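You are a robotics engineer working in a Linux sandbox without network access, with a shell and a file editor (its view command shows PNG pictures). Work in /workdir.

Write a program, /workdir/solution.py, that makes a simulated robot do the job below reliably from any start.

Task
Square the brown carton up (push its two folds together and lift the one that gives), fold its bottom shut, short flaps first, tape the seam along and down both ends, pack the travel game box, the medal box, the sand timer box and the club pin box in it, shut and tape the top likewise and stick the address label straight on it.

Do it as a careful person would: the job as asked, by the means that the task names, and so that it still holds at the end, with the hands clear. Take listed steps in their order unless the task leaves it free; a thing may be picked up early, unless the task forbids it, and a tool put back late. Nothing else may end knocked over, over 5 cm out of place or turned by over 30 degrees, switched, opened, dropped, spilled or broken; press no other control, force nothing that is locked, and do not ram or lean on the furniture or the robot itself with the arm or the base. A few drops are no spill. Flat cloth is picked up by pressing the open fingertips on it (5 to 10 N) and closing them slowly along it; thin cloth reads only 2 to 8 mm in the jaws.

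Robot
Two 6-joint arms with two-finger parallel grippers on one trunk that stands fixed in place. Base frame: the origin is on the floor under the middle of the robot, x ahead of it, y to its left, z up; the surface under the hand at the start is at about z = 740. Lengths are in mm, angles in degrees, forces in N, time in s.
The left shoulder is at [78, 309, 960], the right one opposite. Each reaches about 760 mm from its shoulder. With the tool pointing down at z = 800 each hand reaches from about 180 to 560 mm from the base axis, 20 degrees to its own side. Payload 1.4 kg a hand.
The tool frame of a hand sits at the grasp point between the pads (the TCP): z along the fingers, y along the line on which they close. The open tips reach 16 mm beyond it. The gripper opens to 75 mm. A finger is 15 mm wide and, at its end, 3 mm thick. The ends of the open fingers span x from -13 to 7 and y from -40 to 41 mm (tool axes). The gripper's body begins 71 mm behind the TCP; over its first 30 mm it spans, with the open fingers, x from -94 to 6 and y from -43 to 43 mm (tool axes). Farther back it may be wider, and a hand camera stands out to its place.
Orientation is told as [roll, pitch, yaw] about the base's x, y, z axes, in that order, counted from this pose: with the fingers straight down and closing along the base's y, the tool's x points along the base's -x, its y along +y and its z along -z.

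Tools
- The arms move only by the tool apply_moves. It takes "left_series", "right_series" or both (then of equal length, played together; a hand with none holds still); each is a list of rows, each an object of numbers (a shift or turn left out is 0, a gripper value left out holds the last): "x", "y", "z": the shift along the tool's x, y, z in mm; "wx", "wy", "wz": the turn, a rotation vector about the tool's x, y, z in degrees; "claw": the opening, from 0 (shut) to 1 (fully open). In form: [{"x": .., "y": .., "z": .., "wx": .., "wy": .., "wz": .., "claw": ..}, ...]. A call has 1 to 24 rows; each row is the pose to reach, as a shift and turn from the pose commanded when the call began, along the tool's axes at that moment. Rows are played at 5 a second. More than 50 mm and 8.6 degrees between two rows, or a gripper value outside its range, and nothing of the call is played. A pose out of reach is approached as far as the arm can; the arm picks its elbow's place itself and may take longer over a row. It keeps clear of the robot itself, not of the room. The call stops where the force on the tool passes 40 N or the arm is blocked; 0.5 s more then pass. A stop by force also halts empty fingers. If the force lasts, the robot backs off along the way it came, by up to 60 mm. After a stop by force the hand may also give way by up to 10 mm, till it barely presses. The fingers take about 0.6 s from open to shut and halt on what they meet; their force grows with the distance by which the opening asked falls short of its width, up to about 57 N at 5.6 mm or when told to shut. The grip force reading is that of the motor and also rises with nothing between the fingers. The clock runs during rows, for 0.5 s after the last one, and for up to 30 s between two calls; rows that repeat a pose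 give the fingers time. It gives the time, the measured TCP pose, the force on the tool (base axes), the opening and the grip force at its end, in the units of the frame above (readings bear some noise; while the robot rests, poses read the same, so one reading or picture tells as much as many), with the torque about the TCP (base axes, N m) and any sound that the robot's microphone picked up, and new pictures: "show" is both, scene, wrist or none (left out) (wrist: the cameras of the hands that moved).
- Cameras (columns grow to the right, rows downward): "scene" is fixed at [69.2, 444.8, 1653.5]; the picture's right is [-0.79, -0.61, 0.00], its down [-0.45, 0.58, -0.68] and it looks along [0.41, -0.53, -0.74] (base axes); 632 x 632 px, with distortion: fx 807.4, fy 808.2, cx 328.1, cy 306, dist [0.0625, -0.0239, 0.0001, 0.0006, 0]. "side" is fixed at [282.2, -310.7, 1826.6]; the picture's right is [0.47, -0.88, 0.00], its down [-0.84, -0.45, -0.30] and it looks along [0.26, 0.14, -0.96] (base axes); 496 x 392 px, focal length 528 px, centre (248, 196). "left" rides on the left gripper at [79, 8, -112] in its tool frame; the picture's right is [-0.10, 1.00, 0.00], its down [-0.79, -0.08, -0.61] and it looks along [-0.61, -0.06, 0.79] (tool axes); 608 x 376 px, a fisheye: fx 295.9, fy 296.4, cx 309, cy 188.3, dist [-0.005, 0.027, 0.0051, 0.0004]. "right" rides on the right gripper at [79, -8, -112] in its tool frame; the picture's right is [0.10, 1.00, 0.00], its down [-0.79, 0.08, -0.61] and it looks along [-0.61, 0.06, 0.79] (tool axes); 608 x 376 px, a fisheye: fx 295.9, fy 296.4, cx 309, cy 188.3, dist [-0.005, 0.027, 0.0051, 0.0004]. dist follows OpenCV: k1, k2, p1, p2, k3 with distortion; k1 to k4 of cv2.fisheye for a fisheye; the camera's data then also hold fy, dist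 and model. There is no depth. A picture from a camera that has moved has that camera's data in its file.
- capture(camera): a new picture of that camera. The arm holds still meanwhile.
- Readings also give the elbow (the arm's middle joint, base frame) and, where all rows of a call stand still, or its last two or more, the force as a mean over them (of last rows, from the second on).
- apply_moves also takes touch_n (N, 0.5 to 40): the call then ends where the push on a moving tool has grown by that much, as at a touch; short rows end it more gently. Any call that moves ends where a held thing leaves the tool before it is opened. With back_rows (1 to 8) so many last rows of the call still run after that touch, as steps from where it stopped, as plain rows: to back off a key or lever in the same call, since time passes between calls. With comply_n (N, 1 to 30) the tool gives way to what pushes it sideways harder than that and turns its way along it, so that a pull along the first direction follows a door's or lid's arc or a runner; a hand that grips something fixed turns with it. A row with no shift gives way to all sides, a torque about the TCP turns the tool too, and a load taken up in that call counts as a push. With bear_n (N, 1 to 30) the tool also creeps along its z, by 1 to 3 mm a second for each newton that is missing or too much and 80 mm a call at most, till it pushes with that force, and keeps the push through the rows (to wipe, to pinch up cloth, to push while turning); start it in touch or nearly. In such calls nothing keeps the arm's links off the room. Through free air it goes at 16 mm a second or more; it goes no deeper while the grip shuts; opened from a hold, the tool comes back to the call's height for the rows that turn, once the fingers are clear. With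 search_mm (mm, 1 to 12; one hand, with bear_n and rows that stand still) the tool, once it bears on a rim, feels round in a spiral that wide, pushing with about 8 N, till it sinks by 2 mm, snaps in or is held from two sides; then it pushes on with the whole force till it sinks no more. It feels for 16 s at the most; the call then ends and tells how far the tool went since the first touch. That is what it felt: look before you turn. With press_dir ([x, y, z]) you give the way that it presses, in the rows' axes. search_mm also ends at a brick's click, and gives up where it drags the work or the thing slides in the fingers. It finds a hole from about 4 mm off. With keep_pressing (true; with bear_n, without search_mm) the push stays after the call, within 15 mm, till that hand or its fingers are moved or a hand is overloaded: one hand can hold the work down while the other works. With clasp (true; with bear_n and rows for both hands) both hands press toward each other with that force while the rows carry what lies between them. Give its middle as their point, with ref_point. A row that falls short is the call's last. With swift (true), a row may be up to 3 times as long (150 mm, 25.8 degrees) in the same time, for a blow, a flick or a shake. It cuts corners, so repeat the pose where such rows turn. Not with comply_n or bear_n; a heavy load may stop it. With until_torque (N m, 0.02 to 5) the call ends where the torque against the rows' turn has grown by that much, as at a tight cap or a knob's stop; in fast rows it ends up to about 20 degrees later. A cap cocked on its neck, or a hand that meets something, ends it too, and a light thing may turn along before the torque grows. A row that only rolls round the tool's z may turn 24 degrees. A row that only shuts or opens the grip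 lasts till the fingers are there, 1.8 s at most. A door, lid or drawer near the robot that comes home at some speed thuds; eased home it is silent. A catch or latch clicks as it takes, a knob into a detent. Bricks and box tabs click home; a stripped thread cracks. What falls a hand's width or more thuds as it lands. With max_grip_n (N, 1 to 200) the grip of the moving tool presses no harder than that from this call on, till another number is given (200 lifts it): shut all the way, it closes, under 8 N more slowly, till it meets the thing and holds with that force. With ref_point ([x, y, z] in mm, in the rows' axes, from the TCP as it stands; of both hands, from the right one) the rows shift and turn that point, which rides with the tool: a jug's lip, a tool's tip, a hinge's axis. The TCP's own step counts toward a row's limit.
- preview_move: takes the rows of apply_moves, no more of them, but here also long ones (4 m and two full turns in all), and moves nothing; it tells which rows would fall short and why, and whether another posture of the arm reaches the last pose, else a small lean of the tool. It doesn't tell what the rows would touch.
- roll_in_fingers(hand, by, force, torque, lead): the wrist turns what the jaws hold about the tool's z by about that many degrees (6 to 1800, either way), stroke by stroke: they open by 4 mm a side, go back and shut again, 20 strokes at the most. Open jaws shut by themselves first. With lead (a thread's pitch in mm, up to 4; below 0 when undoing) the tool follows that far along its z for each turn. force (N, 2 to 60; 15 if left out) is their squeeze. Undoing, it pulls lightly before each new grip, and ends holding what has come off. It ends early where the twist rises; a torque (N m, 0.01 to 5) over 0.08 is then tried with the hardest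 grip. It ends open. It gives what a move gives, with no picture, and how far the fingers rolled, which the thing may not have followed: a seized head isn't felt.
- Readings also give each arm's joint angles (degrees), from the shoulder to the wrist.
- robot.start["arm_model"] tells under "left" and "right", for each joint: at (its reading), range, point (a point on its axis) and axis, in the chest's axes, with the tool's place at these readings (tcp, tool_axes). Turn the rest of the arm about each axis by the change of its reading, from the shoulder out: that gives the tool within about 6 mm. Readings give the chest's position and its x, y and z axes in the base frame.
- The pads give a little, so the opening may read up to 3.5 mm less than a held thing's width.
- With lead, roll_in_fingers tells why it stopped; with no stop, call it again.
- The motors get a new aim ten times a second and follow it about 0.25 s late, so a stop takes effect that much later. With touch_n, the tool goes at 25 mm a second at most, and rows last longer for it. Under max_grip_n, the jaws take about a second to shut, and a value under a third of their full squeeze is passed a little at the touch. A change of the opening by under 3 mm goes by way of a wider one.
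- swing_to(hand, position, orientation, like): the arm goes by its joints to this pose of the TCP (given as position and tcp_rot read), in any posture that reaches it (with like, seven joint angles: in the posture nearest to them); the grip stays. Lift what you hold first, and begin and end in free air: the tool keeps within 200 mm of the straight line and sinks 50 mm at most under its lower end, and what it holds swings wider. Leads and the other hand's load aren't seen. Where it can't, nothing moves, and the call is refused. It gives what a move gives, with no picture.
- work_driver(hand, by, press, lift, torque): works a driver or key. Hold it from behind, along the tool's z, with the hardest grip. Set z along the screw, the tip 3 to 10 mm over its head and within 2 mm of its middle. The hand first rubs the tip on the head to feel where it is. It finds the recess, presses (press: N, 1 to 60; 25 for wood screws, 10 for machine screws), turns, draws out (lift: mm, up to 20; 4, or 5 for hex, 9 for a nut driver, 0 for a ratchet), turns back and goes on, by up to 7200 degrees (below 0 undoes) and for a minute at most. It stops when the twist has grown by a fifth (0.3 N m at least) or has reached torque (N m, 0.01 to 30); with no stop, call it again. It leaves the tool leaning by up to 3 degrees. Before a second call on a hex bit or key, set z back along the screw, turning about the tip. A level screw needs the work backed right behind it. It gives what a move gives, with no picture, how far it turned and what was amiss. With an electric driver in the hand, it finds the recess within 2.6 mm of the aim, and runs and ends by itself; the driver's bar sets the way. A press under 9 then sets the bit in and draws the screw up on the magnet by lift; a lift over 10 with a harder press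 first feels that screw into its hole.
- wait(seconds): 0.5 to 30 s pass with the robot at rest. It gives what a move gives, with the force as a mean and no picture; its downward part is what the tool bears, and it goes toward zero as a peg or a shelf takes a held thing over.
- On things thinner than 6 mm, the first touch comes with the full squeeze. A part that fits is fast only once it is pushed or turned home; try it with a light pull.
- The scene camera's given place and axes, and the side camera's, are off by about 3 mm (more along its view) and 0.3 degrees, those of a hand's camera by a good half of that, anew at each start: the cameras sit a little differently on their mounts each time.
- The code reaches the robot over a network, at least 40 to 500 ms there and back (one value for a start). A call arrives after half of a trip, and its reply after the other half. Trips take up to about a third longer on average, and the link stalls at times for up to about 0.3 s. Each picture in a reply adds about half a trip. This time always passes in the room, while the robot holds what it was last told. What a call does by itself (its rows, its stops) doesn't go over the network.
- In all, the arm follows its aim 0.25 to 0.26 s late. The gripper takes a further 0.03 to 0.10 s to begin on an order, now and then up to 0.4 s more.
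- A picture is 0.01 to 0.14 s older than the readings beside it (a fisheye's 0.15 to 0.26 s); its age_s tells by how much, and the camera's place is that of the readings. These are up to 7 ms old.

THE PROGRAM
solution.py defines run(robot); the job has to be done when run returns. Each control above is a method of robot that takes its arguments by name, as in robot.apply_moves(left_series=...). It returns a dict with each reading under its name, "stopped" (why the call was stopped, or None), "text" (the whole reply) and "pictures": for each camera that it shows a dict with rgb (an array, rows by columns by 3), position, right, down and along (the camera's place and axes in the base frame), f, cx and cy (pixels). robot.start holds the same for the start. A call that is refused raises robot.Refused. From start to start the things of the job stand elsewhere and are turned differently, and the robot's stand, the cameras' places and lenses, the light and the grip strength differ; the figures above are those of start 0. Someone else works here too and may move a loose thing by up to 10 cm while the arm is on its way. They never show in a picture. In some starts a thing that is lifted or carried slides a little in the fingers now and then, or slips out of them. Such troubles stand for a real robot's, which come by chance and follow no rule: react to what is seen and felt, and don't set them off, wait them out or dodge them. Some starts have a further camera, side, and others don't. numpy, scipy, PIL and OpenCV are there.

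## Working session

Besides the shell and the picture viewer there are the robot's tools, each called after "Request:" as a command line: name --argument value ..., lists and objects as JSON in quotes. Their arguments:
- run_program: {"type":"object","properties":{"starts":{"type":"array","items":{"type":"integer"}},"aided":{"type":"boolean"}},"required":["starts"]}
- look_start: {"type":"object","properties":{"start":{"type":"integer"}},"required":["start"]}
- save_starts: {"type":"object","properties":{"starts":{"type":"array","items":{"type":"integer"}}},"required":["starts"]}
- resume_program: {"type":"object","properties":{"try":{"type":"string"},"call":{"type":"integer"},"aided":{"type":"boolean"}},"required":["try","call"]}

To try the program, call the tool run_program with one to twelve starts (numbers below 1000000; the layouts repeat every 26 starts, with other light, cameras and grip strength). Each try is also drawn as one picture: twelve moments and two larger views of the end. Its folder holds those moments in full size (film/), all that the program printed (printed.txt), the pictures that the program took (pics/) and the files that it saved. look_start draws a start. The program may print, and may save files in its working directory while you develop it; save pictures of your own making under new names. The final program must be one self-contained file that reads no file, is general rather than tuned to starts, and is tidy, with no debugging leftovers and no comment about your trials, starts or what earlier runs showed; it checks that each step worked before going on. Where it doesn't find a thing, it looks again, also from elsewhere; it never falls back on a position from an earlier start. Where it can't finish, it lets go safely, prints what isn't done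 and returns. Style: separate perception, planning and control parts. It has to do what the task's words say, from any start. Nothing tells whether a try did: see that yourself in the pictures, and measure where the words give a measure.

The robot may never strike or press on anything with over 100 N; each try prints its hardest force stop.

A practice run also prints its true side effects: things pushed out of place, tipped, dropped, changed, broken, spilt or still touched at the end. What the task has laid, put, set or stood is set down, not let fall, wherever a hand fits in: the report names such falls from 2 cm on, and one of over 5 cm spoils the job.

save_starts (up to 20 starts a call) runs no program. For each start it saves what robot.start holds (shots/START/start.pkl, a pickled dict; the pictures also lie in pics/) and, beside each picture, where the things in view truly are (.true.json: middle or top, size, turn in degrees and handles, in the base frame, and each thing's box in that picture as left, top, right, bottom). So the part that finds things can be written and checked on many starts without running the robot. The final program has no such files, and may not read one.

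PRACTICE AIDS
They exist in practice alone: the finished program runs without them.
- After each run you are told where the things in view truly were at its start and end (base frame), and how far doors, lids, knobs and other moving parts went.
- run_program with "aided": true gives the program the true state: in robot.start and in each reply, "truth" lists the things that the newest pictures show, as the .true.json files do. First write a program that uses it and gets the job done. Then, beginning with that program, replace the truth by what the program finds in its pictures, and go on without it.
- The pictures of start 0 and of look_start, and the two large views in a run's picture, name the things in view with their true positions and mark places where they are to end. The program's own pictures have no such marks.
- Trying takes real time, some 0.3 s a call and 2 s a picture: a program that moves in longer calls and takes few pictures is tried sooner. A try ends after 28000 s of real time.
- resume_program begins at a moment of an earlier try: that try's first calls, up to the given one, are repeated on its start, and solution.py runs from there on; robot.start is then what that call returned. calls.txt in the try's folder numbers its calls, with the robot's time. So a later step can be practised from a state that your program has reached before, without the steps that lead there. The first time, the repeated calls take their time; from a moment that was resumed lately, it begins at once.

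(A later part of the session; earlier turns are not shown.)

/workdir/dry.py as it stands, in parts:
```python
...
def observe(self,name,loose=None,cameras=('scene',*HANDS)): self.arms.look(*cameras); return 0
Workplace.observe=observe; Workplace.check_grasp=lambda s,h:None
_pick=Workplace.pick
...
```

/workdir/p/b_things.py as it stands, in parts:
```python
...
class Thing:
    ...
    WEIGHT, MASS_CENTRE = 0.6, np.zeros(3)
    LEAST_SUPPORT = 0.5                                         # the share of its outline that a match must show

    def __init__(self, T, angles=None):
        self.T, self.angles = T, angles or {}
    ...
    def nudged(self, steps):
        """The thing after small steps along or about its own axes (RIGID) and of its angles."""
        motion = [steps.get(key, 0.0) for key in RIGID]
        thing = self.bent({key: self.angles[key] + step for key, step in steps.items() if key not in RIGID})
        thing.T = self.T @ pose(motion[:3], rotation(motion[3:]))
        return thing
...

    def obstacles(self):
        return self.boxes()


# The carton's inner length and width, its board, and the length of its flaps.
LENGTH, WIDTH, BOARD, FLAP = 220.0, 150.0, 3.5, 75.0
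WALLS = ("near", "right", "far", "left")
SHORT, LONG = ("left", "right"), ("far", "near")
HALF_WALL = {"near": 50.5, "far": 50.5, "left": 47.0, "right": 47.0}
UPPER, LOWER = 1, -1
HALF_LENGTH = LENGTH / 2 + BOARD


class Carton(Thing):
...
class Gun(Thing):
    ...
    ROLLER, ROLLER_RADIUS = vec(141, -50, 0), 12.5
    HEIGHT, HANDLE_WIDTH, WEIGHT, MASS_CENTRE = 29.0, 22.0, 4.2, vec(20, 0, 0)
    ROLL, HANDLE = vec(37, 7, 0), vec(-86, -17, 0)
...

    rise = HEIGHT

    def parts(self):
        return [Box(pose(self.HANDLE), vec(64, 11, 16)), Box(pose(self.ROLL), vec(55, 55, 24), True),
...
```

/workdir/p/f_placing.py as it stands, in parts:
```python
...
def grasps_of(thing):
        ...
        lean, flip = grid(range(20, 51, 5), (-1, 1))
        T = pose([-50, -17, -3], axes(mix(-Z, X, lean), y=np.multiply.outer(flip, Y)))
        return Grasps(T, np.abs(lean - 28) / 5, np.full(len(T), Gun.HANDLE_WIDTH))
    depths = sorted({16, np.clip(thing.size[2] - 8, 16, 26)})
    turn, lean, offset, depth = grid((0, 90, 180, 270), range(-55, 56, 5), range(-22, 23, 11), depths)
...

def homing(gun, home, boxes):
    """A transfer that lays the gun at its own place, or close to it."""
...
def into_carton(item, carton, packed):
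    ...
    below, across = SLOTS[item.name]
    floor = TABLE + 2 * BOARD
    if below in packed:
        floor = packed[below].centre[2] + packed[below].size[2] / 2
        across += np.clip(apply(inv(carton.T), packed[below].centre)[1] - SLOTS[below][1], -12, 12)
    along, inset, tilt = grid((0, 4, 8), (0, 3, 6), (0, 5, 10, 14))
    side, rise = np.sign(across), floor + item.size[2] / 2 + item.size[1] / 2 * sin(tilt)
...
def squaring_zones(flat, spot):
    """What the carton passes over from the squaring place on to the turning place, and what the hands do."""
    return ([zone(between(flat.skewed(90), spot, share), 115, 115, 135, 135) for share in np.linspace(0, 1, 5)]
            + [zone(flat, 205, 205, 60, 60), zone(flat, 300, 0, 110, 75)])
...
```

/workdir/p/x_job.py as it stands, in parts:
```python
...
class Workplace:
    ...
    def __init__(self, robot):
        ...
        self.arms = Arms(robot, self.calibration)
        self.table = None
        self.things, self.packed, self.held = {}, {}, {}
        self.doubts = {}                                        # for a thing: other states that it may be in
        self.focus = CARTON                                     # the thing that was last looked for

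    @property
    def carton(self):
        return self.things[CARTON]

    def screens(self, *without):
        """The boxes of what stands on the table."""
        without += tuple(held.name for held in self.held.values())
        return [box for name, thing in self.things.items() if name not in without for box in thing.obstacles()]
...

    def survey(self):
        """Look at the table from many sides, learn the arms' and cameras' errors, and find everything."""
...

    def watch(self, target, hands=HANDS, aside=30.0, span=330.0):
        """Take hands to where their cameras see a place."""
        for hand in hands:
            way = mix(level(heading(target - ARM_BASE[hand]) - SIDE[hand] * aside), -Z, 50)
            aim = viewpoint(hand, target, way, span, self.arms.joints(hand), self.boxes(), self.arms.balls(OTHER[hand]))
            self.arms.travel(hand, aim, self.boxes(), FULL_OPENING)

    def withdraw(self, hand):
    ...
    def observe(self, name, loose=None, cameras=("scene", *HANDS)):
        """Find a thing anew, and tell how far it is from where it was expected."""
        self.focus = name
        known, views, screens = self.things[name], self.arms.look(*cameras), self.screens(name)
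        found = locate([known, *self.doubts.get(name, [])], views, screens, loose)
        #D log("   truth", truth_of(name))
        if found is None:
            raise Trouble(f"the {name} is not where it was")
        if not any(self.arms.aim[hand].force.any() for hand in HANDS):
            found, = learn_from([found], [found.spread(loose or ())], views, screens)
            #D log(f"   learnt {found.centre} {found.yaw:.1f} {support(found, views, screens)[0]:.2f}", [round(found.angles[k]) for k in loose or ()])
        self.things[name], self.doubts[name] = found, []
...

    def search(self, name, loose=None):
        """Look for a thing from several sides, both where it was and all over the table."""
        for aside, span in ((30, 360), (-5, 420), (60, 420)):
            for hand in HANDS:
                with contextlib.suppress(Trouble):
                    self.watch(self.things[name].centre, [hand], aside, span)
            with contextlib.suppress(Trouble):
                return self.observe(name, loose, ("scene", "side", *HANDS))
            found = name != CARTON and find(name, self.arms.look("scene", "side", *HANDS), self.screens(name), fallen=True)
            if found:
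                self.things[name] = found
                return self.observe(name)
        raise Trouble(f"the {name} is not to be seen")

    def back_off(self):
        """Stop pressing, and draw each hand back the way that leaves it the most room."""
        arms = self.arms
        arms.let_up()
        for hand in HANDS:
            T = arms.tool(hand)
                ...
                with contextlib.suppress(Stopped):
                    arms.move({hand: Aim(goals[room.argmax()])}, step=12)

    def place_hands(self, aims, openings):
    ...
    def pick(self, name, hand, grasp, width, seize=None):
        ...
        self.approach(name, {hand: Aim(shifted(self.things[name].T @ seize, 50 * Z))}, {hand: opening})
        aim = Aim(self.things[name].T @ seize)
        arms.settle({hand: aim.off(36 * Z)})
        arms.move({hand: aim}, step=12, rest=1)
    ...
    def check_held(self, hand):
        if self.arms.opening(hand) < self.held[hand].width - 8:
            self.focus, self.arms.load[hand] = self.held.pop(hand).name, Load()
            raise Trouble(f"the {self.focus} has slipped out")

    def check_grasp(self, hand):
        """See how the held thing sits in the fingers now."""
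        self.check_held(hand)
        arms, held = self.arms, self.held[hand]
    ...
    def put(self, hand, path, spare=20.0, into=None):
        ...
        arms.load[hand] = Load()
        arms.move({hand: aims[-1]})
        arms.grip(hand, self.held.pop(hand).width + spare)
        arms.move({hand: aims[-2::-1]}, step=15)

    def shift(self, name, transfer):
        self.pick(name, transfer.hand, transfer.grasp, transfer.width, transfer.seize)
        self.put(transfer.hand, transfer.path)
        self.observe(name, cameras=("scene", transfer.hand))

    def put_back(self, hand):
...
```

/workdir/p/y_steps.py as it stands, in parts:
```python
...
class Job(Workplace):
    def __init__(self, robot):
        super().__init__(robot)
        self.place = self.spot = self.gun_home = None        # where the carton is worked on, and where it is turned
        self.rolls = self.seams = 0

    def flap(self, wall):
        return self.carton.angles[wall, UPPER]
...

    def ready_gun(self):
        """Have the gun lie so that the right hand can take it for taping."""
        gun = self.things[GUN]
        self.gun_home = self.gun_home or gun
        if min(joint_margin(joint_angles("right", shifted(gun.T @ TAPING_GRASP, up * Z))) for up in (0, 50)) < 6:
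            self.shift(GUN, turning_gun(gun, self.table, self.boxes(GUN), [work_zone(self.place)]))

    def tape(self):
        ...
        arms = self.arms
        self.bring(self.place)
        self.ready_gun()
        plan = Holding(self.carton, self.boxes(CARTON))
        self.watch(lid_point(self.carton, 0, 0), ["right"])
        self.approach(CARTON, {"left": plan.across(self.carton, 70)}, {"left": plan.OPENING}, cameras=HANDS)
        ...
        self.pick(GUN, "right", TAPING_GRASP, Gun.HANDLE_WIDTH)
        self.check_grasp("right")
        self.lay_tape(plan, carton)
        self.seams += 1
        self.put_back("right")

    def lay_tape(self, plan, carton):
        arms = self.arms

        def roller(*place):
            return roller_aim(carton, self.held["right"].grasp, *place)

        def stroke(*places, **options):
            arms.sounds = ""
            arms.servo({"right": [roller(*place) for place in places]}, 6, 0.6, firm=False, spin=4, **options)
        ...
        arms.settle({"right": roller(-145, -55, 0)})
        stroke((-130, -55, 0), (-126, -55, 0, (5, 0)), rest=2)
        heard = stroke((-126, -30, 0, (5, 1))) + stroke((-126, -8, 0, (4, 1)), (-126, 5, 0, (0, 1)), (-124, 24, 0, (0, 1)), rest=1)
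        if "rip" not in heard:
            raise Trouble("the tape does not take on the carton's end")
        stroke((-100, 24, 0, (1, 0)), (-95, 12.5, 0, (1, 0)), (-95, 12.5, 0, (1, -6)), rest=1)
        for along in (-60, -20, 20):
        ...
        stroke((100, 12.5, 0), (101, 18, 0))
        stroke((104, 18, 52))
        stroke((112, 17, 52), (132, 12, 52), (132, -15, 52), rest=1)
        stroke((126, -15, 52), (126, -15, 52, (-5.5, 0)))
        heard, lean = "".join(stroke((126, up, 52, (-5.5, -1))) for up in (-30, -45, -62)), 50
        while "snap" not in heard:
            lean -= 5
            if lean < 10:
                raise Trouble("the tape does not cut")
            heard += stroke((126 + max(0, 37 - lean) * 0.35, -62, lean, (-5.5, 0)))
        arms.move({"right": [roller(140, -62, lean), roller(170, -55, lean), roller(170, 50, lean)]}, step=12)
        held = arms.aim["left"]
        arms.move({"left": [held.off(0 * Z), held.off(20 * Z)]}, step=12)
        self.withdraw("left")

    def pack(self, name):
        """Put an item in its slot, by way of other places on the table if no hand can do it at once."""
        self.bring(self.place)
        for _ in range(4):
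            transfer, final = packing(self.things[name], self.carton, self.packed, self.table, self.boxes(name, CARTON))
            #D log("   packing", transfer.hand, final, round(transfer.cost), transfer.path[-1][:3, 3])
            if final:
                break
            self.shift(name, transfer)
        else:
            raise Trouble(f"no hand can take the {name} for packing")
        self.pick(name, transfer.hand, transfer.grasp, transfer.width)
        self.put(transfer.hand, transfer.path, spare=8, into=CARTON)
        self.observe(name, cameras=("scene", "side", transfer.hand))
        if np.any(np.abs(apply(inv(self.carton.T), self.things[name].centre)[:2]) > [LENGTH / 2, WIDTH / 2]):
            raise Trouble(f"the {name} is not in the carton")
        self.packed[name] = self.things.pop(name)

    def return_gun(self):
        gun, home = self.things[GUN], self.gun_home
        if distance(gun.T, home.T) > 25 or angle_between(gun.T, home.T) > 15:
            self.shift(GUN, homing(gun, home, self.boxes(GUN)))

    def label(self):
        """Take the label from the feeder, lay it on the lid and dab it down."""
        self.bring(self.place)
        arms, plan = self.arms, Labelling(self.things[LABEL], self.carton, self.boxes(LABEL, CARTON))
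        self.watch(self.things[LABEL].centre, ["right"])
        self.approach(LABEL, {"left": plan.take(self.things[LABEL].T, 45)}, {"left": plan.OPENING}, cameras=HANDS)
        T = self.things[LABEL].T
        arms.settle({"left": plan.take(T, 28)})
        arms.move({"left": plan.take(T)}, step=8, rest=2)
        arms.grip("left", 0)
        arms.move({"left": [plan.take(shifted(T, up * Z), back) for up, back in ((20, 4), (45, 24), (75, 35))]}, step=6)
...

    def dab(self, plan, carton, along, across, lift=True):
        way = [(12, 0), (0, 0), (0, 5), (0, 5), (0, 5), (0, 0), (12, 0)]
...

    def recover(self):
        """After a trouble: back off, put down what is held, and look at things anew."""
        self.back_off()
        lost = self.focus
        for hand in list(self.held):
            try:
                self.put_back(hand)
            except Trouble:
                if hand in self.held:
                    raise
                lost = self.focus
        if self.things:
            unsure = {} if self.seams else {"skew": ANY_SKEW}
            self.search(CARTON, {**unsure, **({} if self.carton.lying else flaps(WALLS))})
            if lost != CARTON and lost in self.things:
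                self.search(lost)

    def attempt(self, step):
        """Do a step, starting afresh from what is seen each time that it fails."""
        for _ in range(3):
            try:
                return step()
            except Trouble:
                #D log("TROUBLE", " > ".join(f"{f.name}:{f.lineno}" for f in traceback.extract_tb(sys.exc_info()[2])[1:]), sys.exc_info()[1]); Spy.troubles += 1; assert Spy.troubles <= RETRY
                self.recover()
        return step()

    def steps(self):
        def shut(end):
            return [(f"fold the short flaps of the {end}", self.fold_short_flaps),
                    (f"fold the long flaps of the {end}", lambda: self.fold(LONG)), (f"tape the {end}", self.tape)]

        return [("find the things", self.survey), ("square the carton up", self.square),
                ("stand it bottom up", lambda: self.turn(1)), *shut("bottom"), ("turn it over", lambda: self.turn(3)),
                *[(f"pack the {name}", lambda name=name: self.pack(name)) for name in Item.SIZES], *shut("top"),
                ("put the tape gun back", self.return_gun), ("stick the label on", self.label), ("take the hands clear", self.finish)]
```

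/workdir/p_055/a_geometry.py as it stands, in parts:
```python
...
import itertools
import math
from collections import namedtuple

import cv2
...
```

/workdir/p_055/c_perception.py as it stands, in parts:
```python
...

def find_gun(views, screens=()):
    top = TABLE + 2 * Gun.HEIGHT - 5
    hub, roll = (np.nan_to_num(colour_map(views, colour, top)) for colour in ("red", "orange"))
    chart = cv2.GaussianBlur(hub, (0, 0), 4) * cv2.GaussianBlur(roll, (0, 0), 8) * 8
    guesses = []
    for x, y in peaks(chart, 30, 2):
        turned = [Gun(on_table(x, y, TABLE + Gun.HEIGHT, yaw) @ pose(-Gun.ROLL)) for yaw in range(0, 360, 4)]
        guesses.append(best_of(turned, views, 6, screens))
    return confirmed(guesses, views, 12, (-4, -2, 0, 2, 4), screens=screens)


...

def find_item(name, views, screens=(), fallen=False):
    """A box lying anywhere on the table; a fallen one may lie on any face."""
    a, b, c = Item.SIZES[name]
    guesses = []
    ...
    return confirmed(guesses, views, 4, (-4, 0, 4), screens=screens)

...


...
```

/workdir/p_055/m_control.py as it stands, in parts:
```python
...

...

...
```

```bash
cd /workdir; cat > ed3.py <<'E'
from sub import sub
sub('a','import math\n','import math\nimport re\n')
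sub('f','share), 115, 115, 135, 135)','share), 115, 115, 128, 128)')
# ---- control
sub('m','''        self.command, self.aim, self.lead, self.bias = {}, {}, {}, {}
''','''        self.command, self.aim, self.lead, self.bias = {}, {}, {}, {}
        self.adrift = set()                                     # hands whose commanded pose is only roughly known
''')
sub('m','''    def restart(self, hand):
        """Take the measured pose as the commanded one, as the robot does after a stop."""
        roll_pitch_yaw = Rotation.from_euler("xyz", self.reading[hand + "_tcp_rot"], degrees=True)
        self.command[hand] = pose(self.reading[hand + "_position"], roll_pitch_yaw.as_matrix() @ FINGERS_DOWN)
        self.aim[hand] = Aim(self.tool(hand))
        self.lead[hand], self.bias[hand] = np.zeros(6), np.zeros(3)
''','''    def measured(self, hand):
        roll_pitch_yaw = Rotation.from_euler("xyz", self.reading[hand + "_tcp_rot"], degrees=True)
        return pose(self.reading[hand + "_position"], roll_pitch_yaw.as_matrix() @ FINGERS_DOWN)

    def restart(self, hand):
        """Take the measured pose as the commanded one, as the robot does after a stop."""
        self.command[hand], self.aim[hand] = self.measured(hand), Aim(self.tool(hand))
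        self.lead[hand], self.bias[hand] = np.zeros(6), np.zeros(3)

    def anchor(self, hand):
        """With the hand at rest in free air, tell its commanded pose from its readings, if that is in doubt."""
        if hand in self.adrift:
            load, q = self.load[hand], self.readings(hand)
            sag = Posture(hand, q).levers(load.centre)[:, 2] * load.weight / STIFFNESS
            self.command[hand] = self.measured(hand) @ inv(Posture(hand, q).tool) @ Posture(hand, q + sag + self.lead[hand]).tool
            self.aim[hand], self.bias[hand] = Aim(self.tool(hand)), np.zeros(3)
''')
sub('m','''        if self.reading["stopped"] or "out of reach" in self.reading["text"]:
            for hand in HANDS if self.reading["stopped"] else poses:
                self.restart(hand)
            raise Stopped(self.reading["stopped"] or "a row was out of reach")
''','''        stopped, text = self.reading["stopped"], self.reading["text"]
        if stopped or "out of reach" in text:
            hands = [hand for hand in HANDS if stopped or f"{hand} hand out of reach" in text] or poses
            self.adrift.update(hands)
            shortfalls = re.findall(r"short by ([\\d.]+) mm and ([\\d.]+) degrees", text)
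            if stopped or any(float(mm) + 3 * float(degrees) > 25 for mm, degrees in shortfalls):
                for hand in hands:
                    self.restart(hand)
                raise Stopped(stopped or "a row was out of reach")
''')
sub('m','''        try:
            self.play({hand: path[1:] + path[-1:] * rest for hand, path in paths.items()}, openings, **options)
        except Stopped as stop:
            if "held thing" not in str(stop) or any(self.load[hand].weight for hand in goals):
                raise
            self.play({hand: path[-1:] * 2 for hand, path in paths.items()}, openings, **options)
''','''        rows = {hand: path[1:] + path[-1:] * rest for hand, path in paths.items()}
        for tries_left in range(3, -1, -1):
            try:
                return self.play(rows, openings, **options)
            except Stopped as stop:                             # a flap that gets away from the fingers is no loss
                if "held thing" not in str(stop) or any(self.load[hand].weight for hand in HANDS) or not tries_left:
                    raise
                rows = {hand: path[-1:] * 2 for hand, path in paths.items()}
''')
sub('m','''        goal = joint_angles(hand, aim.T)
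        if joint_margin(goal) < 0:''','''        self.anchor(hand)
        goal = joint_angles(hand, aim.T)
        if joint_margin(goal) < 0:''')
sub('m','''        self.play({hand: path + path[-1:]}, None if opening is None else {hand: opening})
''','''        self.play({hand: path + path[-1:]}, None if opening is None else {hand: opening})
        if hand in self.adrift:
            self.anchor(hand)
            self.adrift.remove(hand)
            self.move({hand: path[-1]}, rest=1)
''')
# ---- things: rest poses
sub('b','''    LEAST_SUPPORT = 0.5                                         # the share of its outline that a match must show
''','''    LEAST_SUPPORT = 0.5                                         # the share of its outline that a match must show
    rest = np.eye(4)                                            # how it is turned from lying as it should
''')
sub('b','''        """The thing after small steps along or about its own axes (RIGID) and of its angles."""''','''        """The thing after small steps along or about its level axes (RIGID) and of its angles."""''')
sub('b','''        thing.T = self.T @ pose(motion[:3], rotation(motion[3:]))''','''        thing.T = self.T @ inv(self.rest) @ pose(motion[:3], rotation(motion[3:])) @ self.rest''')
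sub('b','''    def obstacles(self):
        return self.boxes()

''','''    def obstacles(self):
        return self.boxes()

    @property
    def rise(self):
        """The height of its middle over its lowest point."""
        def depth(T, half, is_round):
            slopes = np.abs(T[2, :3])
            return (half[0] * norm(slopes[:2]) + half[2] * slopes[2] if is_round else half @ slopes) - T[2, 3]

        return self.centre[2] + max(depth(*box) for box in self.boxes())

''')
sub('b','''    @property
    def rise(self):
        return self.size[2] / 2

''','')
sub('b','''    rise = HEIGHT

''','''    DOWNS = -Z, level(111), level(263), Z                       # where down can be: lying, on either edge, overturned

    @classmethod
    def fallen(cls, down, x, y, yaw):
        """The gun at rest with this way of its own downward, and its roll over a place."""
        gun = cls(on_table(x, y, 0, yaw) @ pose(R=axes(-down, x=X).T) @ pose(-cls.ROLL))
        return gun.changed(T=shifted(gun.T, (TABLE + gun.rise - gun.centre[2]) * Z), rest=pose(R=axes(-down, x=X).T))

    @property
    def upright(self):
        return self.rest[2, 2] > 0.9

    @property
    def rise(self):
        return self.HEIGHT if self.T[2, 2] > 0.99 else super().rise

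    def spread(self, loose=()):
        return {**super().spread(), **({} if self.upright else {"z": 2.0, "rx": 2.0, "ry": 2.0})}

''')
sub('c','''def find_gun(views, screens=()):
    top = TABLE + 2 * Gun.HEIGHT - 5
    hub, roll = (np.nan_to_num(colour_map(views, colour, top)) for colour in ("red", "orange"))
    chart = cv2.GaussianBlur(hub, (0, 0), 4) * cv2.GaussianBlur(roll, (0, 0), 8) * 8
    guesses = []
    for x, y in peaks(chart, 30, 2):
        turned = [Gun(on_table(x, y, TABLE + Gun.HEIGHT, yaw) @ pose(-Gun.ROLL)) for yaw in range(0, 360, 4)]
        guesses.append(best_of(turned, views, 6, screens))
    return confirmed(guesses, views, 12, (-4, -2, 0, 2, 4), screens=screens)
''','''def find_gun(views, screens=(), floors=()):
    top = TABLE + 2 * Gun.HEIGHT - 5
    hub, roll = (np.nan_to_num(colour_map(views, colour, top)) for colour in ("red", "orange"))
    chart = cv2.GaussianBlur(hub, (0, 0), 4) * cv2.GaussianBlur(roll, (0, 0), 8) * 8
    guesses = []
    for x, y in peaks(chart, 30, 2) + peaks(np.maximum(hub, roll) ** 2, 90, 1 if floors else 0):
        for down in Gun.DOWNS if floors else Gun.DOWNS[:1]:
            guesses.append(best_of([Gun.fallen(down, x, y, yaw) for yaw in range(0, 360, 4)], views, 8, screens))
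    return confirmed(guesses, views, 20 if floors else 12, (-6, -3, 0, 3, 6), screens=screens)
''')
sub('c','''def find_item(name, views, screens=(), fallen=False):
    """A box lying anywhere on the table; a fallen one may lie on any face."""
    a, b, c = Item.SIZES[name]
    guesses = []
    for size in [(a, b, c), (a, c, b), (b, c, a)] if fallen else [(a, b, c)]:
        for x, y in peaks(colour_map(views, ITEM_COLOURS[name], TABLE + size[2] - 10, screens), size[1], 2):
            item = Item(name, on_table(x, y, TABLE + size[2] / 2, 0), size)
''','''def find_item(name, views, screens=(), floors=()):
    a, b, c = Item.SIZES[name]
    guesses = []
    for size, floor in itertools.product({(a, b, c), (a, c, b), (b, c, a)} if floors else [(a, b, c)], floors or [TABLE]):
        for x, y in peaks(colour_map(views, ITEM_COLOURS[name], floor + size[2] - 10, screens), size[1], 2):
            item = Item(name, on_table(x, y, floor + size[2] / 2, 0), size)
''')
sub('c','''def find(name, views, screens=(), fallen=False):
    """The gun, the label or an item, anywhere on the table; None if it is not to be seen."""
    if name in Item.SIZES:
        return find_item(name, views, screens, fallen)
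    return (find_gun if name == GUN else find_label)(views, screens)
''','''def find(name, views, screens=(), floors=()):
    """The gun, the label or an item, anywhere on the table; None if it is not to be seen.

    For a thing that may have fallen, and so may lie any way up, floors gives the heights of what it may lie on.
    """
    if name == LABEL:
        return find_label(views, screens)
    return find_gun(views, screens, floors) if name == GUN else find_item(name, views, screens, floors)


def shows_label(label, views, along=(-48, 48)):
    """The share of a stretch of the label that is in view and white."""
    x, y = grid(np.linspace(*along, 7)[1:-1], (-18, 0, 18))
    rows_columns_seen = [view.lookup(view.project(apply(label.T, np.column_stack([x, y, 0 * x])))) for view in views]
    return max(np.mean(seen & view.coloured("white")[rows, columns]) for view, (rows, columns, seen) in zip(views, rows_columns_seen))
''')
# ---- planning: gun grasps in any rest, righting, floor in the carton
sub('f','''        T = pose([-50, -17, -3], axes(mix(-Z, X, lean), y=np.multiply.outer(flip, Y)))
        return Grasps(T, np.abs(lean - 28) / 5, np.full(len(T), Gun.HANDLE_WIDTH))
''','''        on_edge = abs(thing.rest[2, 2]) < 0.5
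        R = thing.rest[:3, :3].T @ axes(mix(-Z, X, lean), y=np.multiply.outer(flip, Y))
        T = pose(vec(-50, -17, 0) + (8 if on_edge else -3) * thing.rest[2, :3], R)
        return Grasps(T, np.abs(lean - 28) / 5, np.full(len(T), Gun.HANDLE_HEIGHT if on_edge else Gun.HANDLE_WIDTH))
''')
sub('b','''    HEIGHT, HANDLE_WIDTH, WEIGHT, MASS_CENTRE = 29.0, 22.0, 4.2, vec(20, 0, 0)''','''    HEIGHT, HANDLE_WIDTH, HANDLE_HEIGHT, WEIGHT, MASS_CENTRE = 29.0, 22.0, 32.0, 4.2, vec(20, 0, 0)''')
sub('f','''def homing(gun, home, boxes):''','''def righting(gun, table, boxes):
    """A transfer that sets a fallen gun down so far over that it settles on its next side."""
    flat, paths, costs = Gun.fallen(-Z, 0, 0, 0), [], []
    places, room = free_places(flat, range(360, 620, 30), range(-740, -400, 30), range(0, 360, 15), table, boxes, 25)
    places, room = places[np.argsort(-room)[:400]], np.sort(room)[::-1][:400]
    hub_side = np.sign(gun.rest[1, 2])
    for roll in (78, -78) if gun.rest[2, 2] < -0.5 else hub_side * vec(38, 50):
        R = rotation(roll * X)
        tilted = gun.changed(T=pose(R=R) @ gun.rest)
        ends = shifted(places @ tilted.T, (tilted.rise - flat.rise) * Z)
        paths.append(np.stack([shifted(ends, 45 * places[:, :3, :3] @ R[:, 2] + 15 * Z), ends], 1))
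        costs.append(np.maximum(0, 70 - room) / 5 + distance(places, gun.T) / 30 + angle_between(ends, gun.T) / 20)
    return any_transfer(gun, Goals(np.vstack(paths), np.concatenate(costs)), boxes, ["right"])


def homing(gun, home, boxes):''')
sub('f','''    floor = TABLE + 2 * BOARD
    if below in packed:
        floor = packed[below].centre[2] + packed[below].size[2] / 2
        across += np.clip(apply(inv(carton.T), packed[below].centre)[1] - SLOTS[below][1], -12, 12)
''','''    aside = {name: apply(inv(carton.T), other.centre)[1] for name, other in packed.items()}
    if below in packed:
        across += np.clip(aside[below] - SLOTS[below][1], -12, 12)
    floor = max([TABLE + 2 * BOARD] + [other.centre[2] + other.rise for name, other in packed.items()
                                       if abs(aside[name] - across) < (other.size[1] + item.size[1]) / 2 - 6])
''')
# ---- workplace
sub('x','''        self.table = None
''','''        self.table = Table(0.0, None, UNSEEN)
''')
sub('x','''        self.focus = CARTON                                     # the thing that was last looked for
''','''        self.lost = set()                                       # things that are to be searched for
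        self.homes = {}                                         # things as they lay when they were first taken
''')
s=open('p/x_job.py').read(); i=s.index('    def survey(self):'); j=s.index('    def watch(')
open('p/x_job.py','w').write(s[:i]+'''    def look_around(self, offset):
        """Views of the table from many sides, with the arms' joints off their usual angles by this much."""
        def visit(hand, q):
            self.arms.travel(hand, Aim(Posture(hand, q).tool), UNSEEN, opening=0)

        for hand in HANDS:
            visit(hand, SURVEY[hand][0] + offset)
        views = self.arms.look("scene", "side", *HANDS)
        for hand in HANDS:
            for q in SURVEY[hand][1:]:
                visit(hand, q + offset)
                views += self.arms.look(hand)
            visit(hand, SURVEY[hand][0])
        return views

    def survey(self):
        """Learn the arms' and cameras' errors, and find everything."""
        for offset in (0, 8, -8):
            views = self.look_around(offset * vec(1, 0, 0, 0, 1, 3))
            things = {CARTON: calibrate(views)}
            for names in ((GUN, LABEL), Item.SIZES) if things[CARTON] else ():
                screens = [box for thing in things.values() if thing for box in thing.obstacles()] * (GUN in things)
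                things.update({name: find(name, views, screens) for name in names})
            #D for name, thing in things.items(): log(name, thing and (thing.centre, round(thing.yaw, 1)))
            if all(things.values()):
                break
        else:
            raise Trouble("not to be seen: " + ", ".join(name for name, thing in things.items() if not thing))
        self.things = dict(zip(things, learn_from(list(things.values()), [thing.spread() for thing in things.values()], views)))
        self.table = find_table(views, self.screens())
        #D log("edge", self.table.edge, "walls", [int(w.T[0, 3] - 155) for w in self.table.walls], self.calibration.of("left")[:12], self.calibration.of("right")[:12])

'''+s[j:])
sub('x','''        """Take hands to where their cameras see a place."""
        for hand in hands:
''','''        """Take those of the hands that are empty to where their cameras see a place."""
        for hand in (hand for hand in hands if hand not in self.held):
''')
sub('x','''            self.arms.travel(hand, aim, self.boxes(), FULL_OPENING)
''','''            self.place_hands({hand: aim}, {hand: FULL_OPENING})
''')
sub('x','''        self.focus = name
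        known,''','''        known,''')
sub('x','''        if found is None:
            raise Trouble(f"the {name} is not where it was")
''','''        if found is None:
            self.lost.add(name)
            raise Trouble(f"the {name} is not where it was")
        self.lost.discard(name)
''')
sub('x','''    def search(self, name, loose=None):
        """Look for a thing from several sides, both where it was and all over the table."""
        for aside, span in ((30, 360), (-5, 420), (60, 420)):
            for hand in HANDS:
                with contextlib.suppress(Trouble):
                    self.watch(self.things[name].centre, [hand], aside, span)
            with contextlib.suppress(Trouble):
                return self.observe(name, loose, ("scene", "side", *HANDS))
            found = name != CARTON and find(name, self.arms.look("scene", "side", *HANDS), self.screens(name), fallen=True)
            if found:
                self.things[name] = found
                return self.observe(name)
        raise Trouble(f"the {name} is not to be seen")
''','''    def search(self, name, loose=None):
        """Look for a thing from several sides: for the carton near where it was, for others all over the table."""
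        floors = [TABLE, TABLE + 2 * BOARD, *[item.centre[2] + item.rise for item in self.packed.values()]]
        cameras, views = ("scene", "side", *HANDS), []
        for aside, span in ((30, 360), (-5, 420), (60, 420)):
            for hand in HANDS:
                with contextlib.suppress(Trouble):
                    self.watch(self.things[name].centre, [hand], aside, span)
            with contextlib.suppress(Trouble):
                if name == CARTON:
                    return self.observe(name, loose, cameras)
                views += self.arms.look(*cameras)
                found = find(name, views, self.screens(name), floors)
                #D log("   search", found and (found.centre, found.yaw, found.rest[2, :3], getattr(found, "size", "")), truth_of(name))
                if found:
                    self.things[name] = found
                    return self.lost.discard(name)
        raise Trouble(f"the {name} is not to be seen")
''')
sub('x','''                    arms.move({hand: Aim(goals[room.argmax()])}, step=12)
''','''                    arms.move({hand: Aim(goals[room.argmax()])}, step=12, rest=1)
''')
sub('x','''        aim = Aim(self.things[name].T @ seize)
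''','''        self.homes.setdefault(name, self.things[name])
        aim = Aim(self.things[name].T @ seize)
''')
sub('x','''        if self.arms.opening(hand) < self.held[hand].width - 8:
            self.focus, self.arms.load[hand] = self.held.pop(hand).name, Load()
            raise Trouble(f"the {self.focus} has slipped out")
''','''        if self.arms.opening(hand) < self.held[hand].width - 8:
            name, grasp, _ = self.held.pop(hand)
            thing, way = self.things[name], (self.arms.tool(hand) @ inv(grasp))[:3, 3] - self.things[name].centre
            self.things[name], self.arms.load[hand] = thing.changed(T=shifted(thing.T, way * [1, 1, 0])), Load()
            self.lost.add(name)
            raise Trouble(f"the {name} has slipped out")
''')
sub('x','''        arms.move({hand: aims[-1]})
        arms.grip(hand, self.held.pop(hand).width + spare)
''','''        arms.move({hand: aims[-1]})
        arms.grip(hand, min(FULL_OPENING, self.held.pop(hand).width + spare))
''')
sub('x','''    def shift(self, name, transfer):
        self.pick(name, transfer.hand, transfer.grasp, transfer.width, transfer.seize)
        self.put(transfer.hand, transfer.path)
        self.observe(name, cameras=("scene", transfer.hand))
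''','''    def carry(self, name, transfer, **options):
        self.pick(name, transfer.hand, transfer.grasp, transfer.width, transfer.seize)
        self.put(transfer.hand, transfer.path, **options)

    def shift(self, name, transfer):
        self.carry(name, transfer)
        try:
            self.observe(name, cameras=("scene", transfer.hand))
        except Trouble:
            self.search(name)
''')
# ---- steps
sub('y','self.place = self.spot = self.gun_home = None        #','self.place = self.spot = None                        #')
sub('y','''    def ready_gun(self):
        """Have the gun lie so that the right hand can take it for taping."""
        gun = self.things[GUN]
        self.gun_home = self.gun_home or gun
''','''    def right_gun(self):
        """If the gun has fallen on an edge or on its back, lay it down as it should lie."""
        for _ in range(4):
            if self.things[GUN].upright:
                return
            self.carry(GUN, righting(self.things[GUN], self.table, self.boxes(GUN)), spare=FULL_OPENING)
            self.search(GUN)
        raise Trouble("the tape gun does not lie down")

    def ready_gun(self):
        """Have the gun lie so that the right hand can take it for taping."""
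        self.right_gun()
        gun = self.things[GUN]
''')
sub('y','''        if min(joint_margin(joint_angles("right", shifted(gun.T @ TAPING_GRASP, up * Z))) for up in (0, 50)) < 6:
''','''        q = joint_angles("right", shifted(gun.T @ TAPING_GRASP, np.outer((0, 50), Z)))
        if joint_margin(q).min() < 6 or room_of("right", q, working_shape("right", 50), self.boxes(GUN)).min() < 5:
''')
sub('y','''        self.bring(self.place)
        self.ready_gun()
''','''        self.ready_gun()
        self.bring(self.place)
''')
sub('y','''        self.lay_tape(plan, carton)
        self.seams += 1
        self.put_back("right")

    def lay_tape(self, plan, carton):
        arms = self.arms
''','''        whole = self.lay_tape(plan, carton)
        self.watch(lid_point(carton, 0, 0), ["left"], aside=45, span=380)
        self.observe(CARTON, flaps(LONG, range(30, 96, 5)), ("scene", "left"))
        if not whole or min(map(self.flap, LONG)) < 76:
            raise Trouble("the tape does not hold the lid from end to end")
        self.things[CARTON] = self.carton.folded(WALLS, 90)
        self.seams += 1

    def lay_tape(self, plan, carton):
        """Lay one strip, and tell whether it ran on well down the far end before it was cut."""
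        arms, wall = self.arms, 4.9
''')
sub('y','''        stroke((-130, -55, 0), (-126, -55, 0, (5, 0)), rest=2)
        heard = stroke((-126, -30, 0, (5, 1)))''','''        stroke((-130, -55, 0), (-126, -55, 0, (wall, 0)), rest=2)
        heard = stroke((-126, -30, 0, (wall, 1)))''')
sub('y','''        stroke((-100, 24, 0, (1, 0)), (-95, 12.5''','''        self.check_grasp("right")
        stroke((-100, 24, 0, (1, 0)), (-95, 12.5''')
sub('y','''        stroke((104, 18, 52))
        stroke((112, 17, 52), (132, 12, 52), (132, -15, 52), rest=1)
        stroke((126, -15, 52), (126, -15, 52, (-5.5, 0)))
        heard, lean = "".join(stroke((126, up, 52, (-5.5, -1))) for up in (-30, -45, -62)), 50
        while "snap" not in heard:
            lean -= 5
            if lean < 10:
                raise Trouble("the tape does not cut")
            heard += stroke((126 + max(0, 37 - lean) * 0.35, -62, lean, (-5.5, 0)))
''','''        self.check_grasp("right")
        stroke((104, 18, 52))
        self.check_grasp("right")
        heard = stroke((112, 17, 52), (132, 12, 52), (132, -15, 52), rest=1)
        heard += stroke((126, -15, 52), (126, -15, 52, (-wall, 0))) + stroke((126, -30, 52, (-wall, -1)))
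        whole, lean = "snap" not in heard, 50
        heard += stroke((126, -45, 52, (-wall, -1))) + stroke((126, -62, 52, (-wall, -1)))
        while heard.rfind("snap") <= heard.rfind("rip"):
            lean -= 5
            if lean < 10:
                raise Trouble("the tape does not cut")
            heard += stroke((126 + max(0, 37 - lean) * 0.35, -62, lean, (-wall, 0)))
''')
sub('y','''        arms.move({"left": [held.off(0 * Z), held.off(20 * Z)]}, step=12)
        self.withdraw("left")
''','''        arms.move({"left": [held.off(0 * Z), held.off(20 * Z)]}, step=12)
        return whole

    def put_gun_down(self):
        if "right" in self.held:
            self.put_back("right")
        self.right_gun()
''')
sub('y','''        for _ in range(4):
            transfer, final = packing(self.things[name], self.carton, self.packed, self.table, self.boxes(name, CARTON))
            #D log("   packing", transfer.hand, final, round(transfer.cost), transfer.path[-1][:3, 3])
            if final:
                break
            self.shift(name, transfer)
        else:
            raise Trouble(f"no hand can take the {name} for packing")
        self.pick(name, transfer.hand, transfer.grasp, transfer.width)
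        self.put(transfer.hand, transfer.path, spare=8, into=CARTON)
        self.observe(name, cameras=("scene", "side", transfer.hand))
        if np.any(np.abs(apply(inv(self.carton.T), self.things[name].centre)[:2]) > [LENGTH / 2, WIDTH / 2]):
            raise Trouble(f"the {name} is not in the carton")
        self.packed[name] = self.things.pop(name)

    def return_gun(self):
        gun, home = self.things[GUN], self.gun_home
        if distance(gun.T, home.T) > 25 or angle_between(gun.T, home.T) > 15:
            self.shift(GUN, homing(gun, home, self.boxes(GUN)))
''','''        for _ in range(4):
            item = self.things[name]
            inside = np.all(np.abs(apply(inv(self.carton.T), item.centre)[:2]) < [LENGTH / 2, WIDTH / 2])
            try:
                transfer, final = packing(item, self.carton, self.packed, self.table, self.boxes(name, CARTON))
            except Trouble:
                if not inside or name in self.lost:
                    raise
                break
            #D log("   packing", transfer.hand, final, round(transfer.cost), transfer.path[-1][:3, 3])
            if not final:
                self.shift(name, transfer)
                continue
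            self.carry(name, transfer, spare=8, into=CARTON)
            if self.observe(name, cameras=("scene", "side", transfer.hand)) < 60:
                break
        else:
            raise Trouble(f"the {name} does not get into its slot")
        self.packed[name] = self.things.pop(name)

    def return_gun(self):
        home = self.homes[GUN]
        for _ in range(4):
            self.right_gun()
            gun = self.things[GUN]
            if distance(gun.T, home.T) < 36 and angle_between(gun.T, home.T) < 23:
                return
            self.shift(GUN, homing(gun, home, self.boxes(GUN)))
        raise Trouble("the tape gun does not get back to its place")
''')
s=open('p/y_steps.py').read(); i=s.index('    def label(self):'); j=s.index('    def dab(')
s=s[:i]+'''    def take_label(self):
        """Take the label from the feeder by its free end."""
        self.bring(self.place)
        arms, plan = self.arms, Labelling(self.things[LABEL], self.carton, self.boxes(LABEL, CARTON))
        self.watch(self.things[LABEL].centre, ["right"])
        self.approach(LABEL, {"left": plan.take(self.things[LABEL].T, 45)}, {"left": plan.OPENING}, cameras=HANDS)
        label = self.things[LABEL]
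        arms.settle({"left": plan.take(label.T, 28)})
        arms.move({"left": plan.take(label.T)}, step=8, rest=2)
        arms.grip("left", 0)
        arms.move({"left": [plan.take(shifted(label.T, up * Z), back) for up, back in ((20, 4), (45, 24), (75, 35))]}, step=6)
        grasp = inv(label.T) @ plan.take(label.T).T
        shown = shows_label(label.changed(T=arms.tool("left") @ inv(grasp)), arms.look("left"), (-30, 10))
        #D log("   label in hand", shown, truth_of(LABEL))
        if shown < 0.4:
            self.lost.add(LABEL)
            raise Trouble("the label is not in the fingers")
        self.labelling, self.held["left"] = plan, Held(LABEL, grasp, 0.0)
        arms.load["left"] = Load(placed(inv(grasp), body(label) + [0, 0, -8, 0]))

    def lay_label(self):
        """Lay the label's far end on the lid, press it there, and let go of the free end."""
        arms, plan = self.arms, self.labelling
        self.approach(CARTON, {"right": plan.press(self.carton, 30, 0, 55), "left": plan.lay(self.carton, 70)}, dict.fromkeys(HANDS, 0))
        carton = self.carton
        arms.settle({"left": plan.lay(carton, 48, -6), "right": plan.press(carton, 30, 0, 55)})
        arms.move({"left": [plan.lay(carton, 33, -6), plan.lay(carton, 8)]}, step=6, rest=1)
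        self.dab(plan, carton, 30, 0, lift=False)
        arms.grip("left", 9)
        arms.load["left"] = Load()
        del self.held["left"]

    def press_label(self):
        """Dab the label down all over, and see that it lies straight on the lid."""
        arms, plan, carton = self.arms, self.labelling, self.carton
        if arms.aim["right"].force.any():
            arms.move({"left": plan.lay(carton, 10, 35)}, step=5)
            arms.move({"left": plan.lay(carton, 60, 80)}, step=15)
            arms.move({"right": [plan.press(carton, 30, 0), plan.press(carton, 30, 0, 12)]}, step=8)
        else:
            self.place_hands({"right": plan.press(carton, 30, 0, 30)}, {"right": 0})
        for along, across in ((12, 0), (-12, 0), (-36, 0), (-36, 18), (-36, -18), (38, -18), (38, 18)):
            self.dab(plan, carton, along, across)
        self.watch(lid_point(carton, 0, 0), ["right"])
        self.observe(CARTON, cameras=("scene", "right"))
        label = locate([Label(shifted(plan.goal(self.carton), 0.5 * Z))], arms.look("scene", "right"))
        #D log("   label", label and (label.centre, label.yaw), truth_of(LABEL), plan.goal(carton)[:3, 3], carton.yaw)
        if label is None or abs(wrap(label.yaw - self.carton.yaw, 180)) > 10:
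            raise Trouble("the label does not lie straight on the lid")

'''+s[j:]
i=s.index('    def recover(self):')
s=s[:i]+'''    def recover(self):
        """After a trouble: back off, put down what is held, and look at things anew."""
        for hand in list(self.held):
            with contextlib.suppress(Trouble):
                self.check_held(hand)
        self.back_off()
        for hand in [hand for hand, held in self.held.items() if held.name != LABEL]:
            with contextlib.suppress(Trouble):
                self.put_back(hand)
        if self.things:
            unsure = {} if self.seams else {"skew": ANY_SKEW}
            self.search(CARTON, {**unsure, **({} if self.carton.lying or self.seams == 2 else flaps(WALLS))})
            for name in self.lost & set(self.things):
                self.search(name)

    def attempt(self, step):
        """Do a step, starting afresh from what is seen each time that it fails."""
        for _ in range(5):
            try:
                return step()
            except (Trouble, ValueError):
                #D log("TROUBLE", " > ".join(f"{f.name}:{f.lineno}" for f in traceback.extract_tb(sys.exc_info()[2])[1:]), sys.exc_info()[1]); Spy.troubles += 1; assert Spy.troubles <= RETRY
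                with contextlib.suppress(Trouble, ValueError):
                    self.recover()
        return step()

    def let_go(self):
        """Put down what is held and take the hands clear, as far as that can be done."""
        with contextlib.suppress(Trouble, ValueError):
            self.back_off()
        for hand, action in itertools.product(HANDS, (self.put_back, self.withdraw)):
            with contextlib.suppress(Trouble, ValueError):
                if hand in self.held or action == self.withdraw:
                    action(hand)

    def steps(self):
        def shut(end):
            return [(f"fold the short flaps of the {end}", self.fold_short_flaps),
                    (f"fold the long flaps of the {end}", lambda: self.fold(LONG)), (f"tape the {end}", self.tape),
                    ("put the tape gun down", self.put_gun_down)]

        return [("find the things", self.survey), ("square the carton up", self.square),
                ("stand it bottom up", lambda: self.turn(1)), *shut("bottom"), ("turn it over", lambda: self.turn(3)),
                *[(f"pack the {name}", lambda name=name: self.pack(name)) for name in Item.SIZES], *shut("top"),
                ("put the tape gun back", self.return_gun), ("take the label", self.take_label),
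                ("lay the label on the lid", self.lay_label), ("press the label on", self.press_label),
                ("take the hands clear", self.finish)]


def run(robot):
    job = Job(robot)
    steps = job.steps()
    for done, (name, step) in enumerate(steps):
        try:
            job.attempt(step)
        except (Trouble, ValueError) as trouble:
            job.let_go()
            print(f"Could not {name}: {trouble}. Not done: {'; '.join(left for left, _ in steps[done:])}.")
            return
    print("The carton is packed, taped and labelled.")
'''
open('p/y_steps.py','w').write(s)
sub('y','''        self.rolls = self.seams = 0
''','''        self.rolls = self.seams = 0
        self.labelling = None
''')
sub('x','''        without += tuple(held.name for held in self.held.values())''','''        without += tuple(held.name for held in self.held.values() if held.name != LABEL)''')
E
python3 ed3.py && python3 - <<'E'
s=open('/workdir/dry.py').read()
s=s.replace("Workplace.observe=observe;","shows_label=lambda *a:1; locate=lambda g,*a:g[0]\nWorkplace.observe=observe;")
open('/workdir/dry.py','w').write(s)
E
W=300 ./D.sh | sed 's/(405,-220, -50)//g; s/(405,-175, -95)//g' | awk '{ if ($0 ~ /FAIL/) print; else printf "%s ok; ", $1 }'; cat d0.txt d1.txt | grep -v "^ *[0-9]" | tail
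```

```text
 0 (435,-220, -50)(435,-175, -95) meR saL clL taR taR FAIL [tape the bottom] ('the tape does not hold the lid from end to end') tape:290 | 232 calls 72 pics 477s cpu 6
 1  trL taR taR FAIL [tape the bottom] ('the tape does not hold the lid from end to end') tape:290 | 209 calls 64 pics 440s cpu 5
 2  trL meL taR taR FAIL [tape the bottom] ('the tape does not hold the lid from end to end') tape:290 | 219 calls 68 pics 448s cpu 6
 3  trL meL clL S(454,-189, -91)(434,-189, -82) taR taR FAIL [tape the bottom] ('the tape does not hold the lid from end to end') tape:290 | 239 calls 78 pics 493s cpu 7
 4  trL meL saL clL S(495,-218, -9)(455,-218, -82) taR taR FAIL [tape the bottom] ('the tape does not hold the lid from end to end') tape:290 | 254 calls 82 pics 513s cpu 7
 5  meL S(525,-186, -78)(505,-166, -82) taR taR FAIL [tape the bottom] ('the tape does not hold the lid from end to end') tape:290 | 216 calls 70 pics 452s cpu 6
 6  trR meL taR taR FAIL [tape the bottom] ('the tape does not hold the lid from end to end') tape:290 | 222 calls 68 pics 462s cpu 6
 7  trL meL taR taR FAIL [tape the bottom] ('the tape does not hold the lid from end to end') tape:290 | 220 calls 68 pics 452s cpu 6
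 8  trL S(444,-133, -50)(444,-133, -82) taR taR FAIL [tape the bottom] ('the tape does not hold the lid from end to end') tape:290 | 216 calls 70 pics 451s cpu 5
 9 (445,-220, -50)(445,-175, -95) trR meL saL clL taR taR FAIL [tape the bottom] ('the tape does not hold the lid from end to end') tape:290 | 242 calls 76 pics 492s cpu 6
10  trL meR clL S(491,-333, -74)(471,-313, -88) taR taR FAIL [tape the bottom] ('the tape does not hold the lid from end to end') tape:290 | 243 calls 78 pics 506s cpu 7
11  trL meL taR taR FAIL [tape the bottom] ('the tape does not hold the lid from end to end') tape:290 | 221 calls 68 pics 458s cpu 5
12  trL saL clL S(440,-278, -75)(440,-258, -82) taR FAIL [tape the bottom] ('the tape does not hold the lid from end to end') tape:290 | 227 calls 74 pics 464s cpu 6
13  trL meL saL clL taR FAIL [tape the bottom] ('the tape does not hold the lid from end to end') tape:290 | 230 calls 72 pics 469s cpu 6
14  meL saL taR taR FAIL [tape the bottom] ('the tape does not hold the lid from end to end') tape:290 | 219 calls 68 pics 444s cpu 5
15  trL meR saL taR taR FAIL [tape the bottom] ('the tape does not hold the lid from end to end') tape:290 | 235 calls 72 pics 489s cpu 5
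16  trL saL taR taR FAIL [tape the bottom] ('the tape does not hold the lid from end to end') tape:290 | 221 calls 68 pics 458s cpu 5
17  trR meL saL clL S(496,-333, -77)(476,-313, -94) taR FAIL [tape the bottom] ('the tape does not hold the lid from end to end') tape:290 | 239 calls 78 pics 484s cpu 7
18 (405,-175, -85) trR meL saL clL S(531,-318, -73)(431,-278, -82) taR taR FAIL [tape the bottom] ('the tape does not hold the lid from end to end') tape:290 | 257 calls 82 pics 543s cpu 12
19 (390,-175, -85) trL meR clL taR taR FAIL [tape the bottom] ('the tape does not hold the lid from end to end') tape:290 | 235 calls 72 pics 487s cpu 7
20  trL meL clL taR taR FAIL [tape the bottom] ('the tape does not hold the lid from end to end') tape:290 | 230 calls 72 pics 465s cpu 6
21 (390,-175, -85) trL meL saL clL S(422,-310, -83)(402,-290, -82) taR taR FAIL [tape the bottom] ('the tape does not hold the lid from end to end') tape:290 | 249 calls 82 pics 501s cpu 7
22  trL clL S(421,-269, -49)(421,-269, -88) taR taR FAIL [tape the bottom] ('the tape does not hold the lid from end to end') tape:290 | 230 calls 74 pics 478s cpu 6
23  trL meL clL S(518,-244, -21)(518,-184, -21) S(518,-184, -21)(498,-144, -82) taR taR FAIL [tape the bottom] ('the tape does not hold the lid from end to end') tape:290 | 249 calls 84 pics 509s cpu 11
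24  trL meL taR taR FAIL [tape the bottom] ('the tape does not hold the lid from end to end') tape:290 | 220 calls 68 pics 457s cpu 5
25  trL saL S(515,-229, -70)(455,-169, -82) taR taR FAIL [tape the bottom] ('the tape does not hold the lid from end to end') tape:290 | 228 calls 74 pics 470s cpu 11
```

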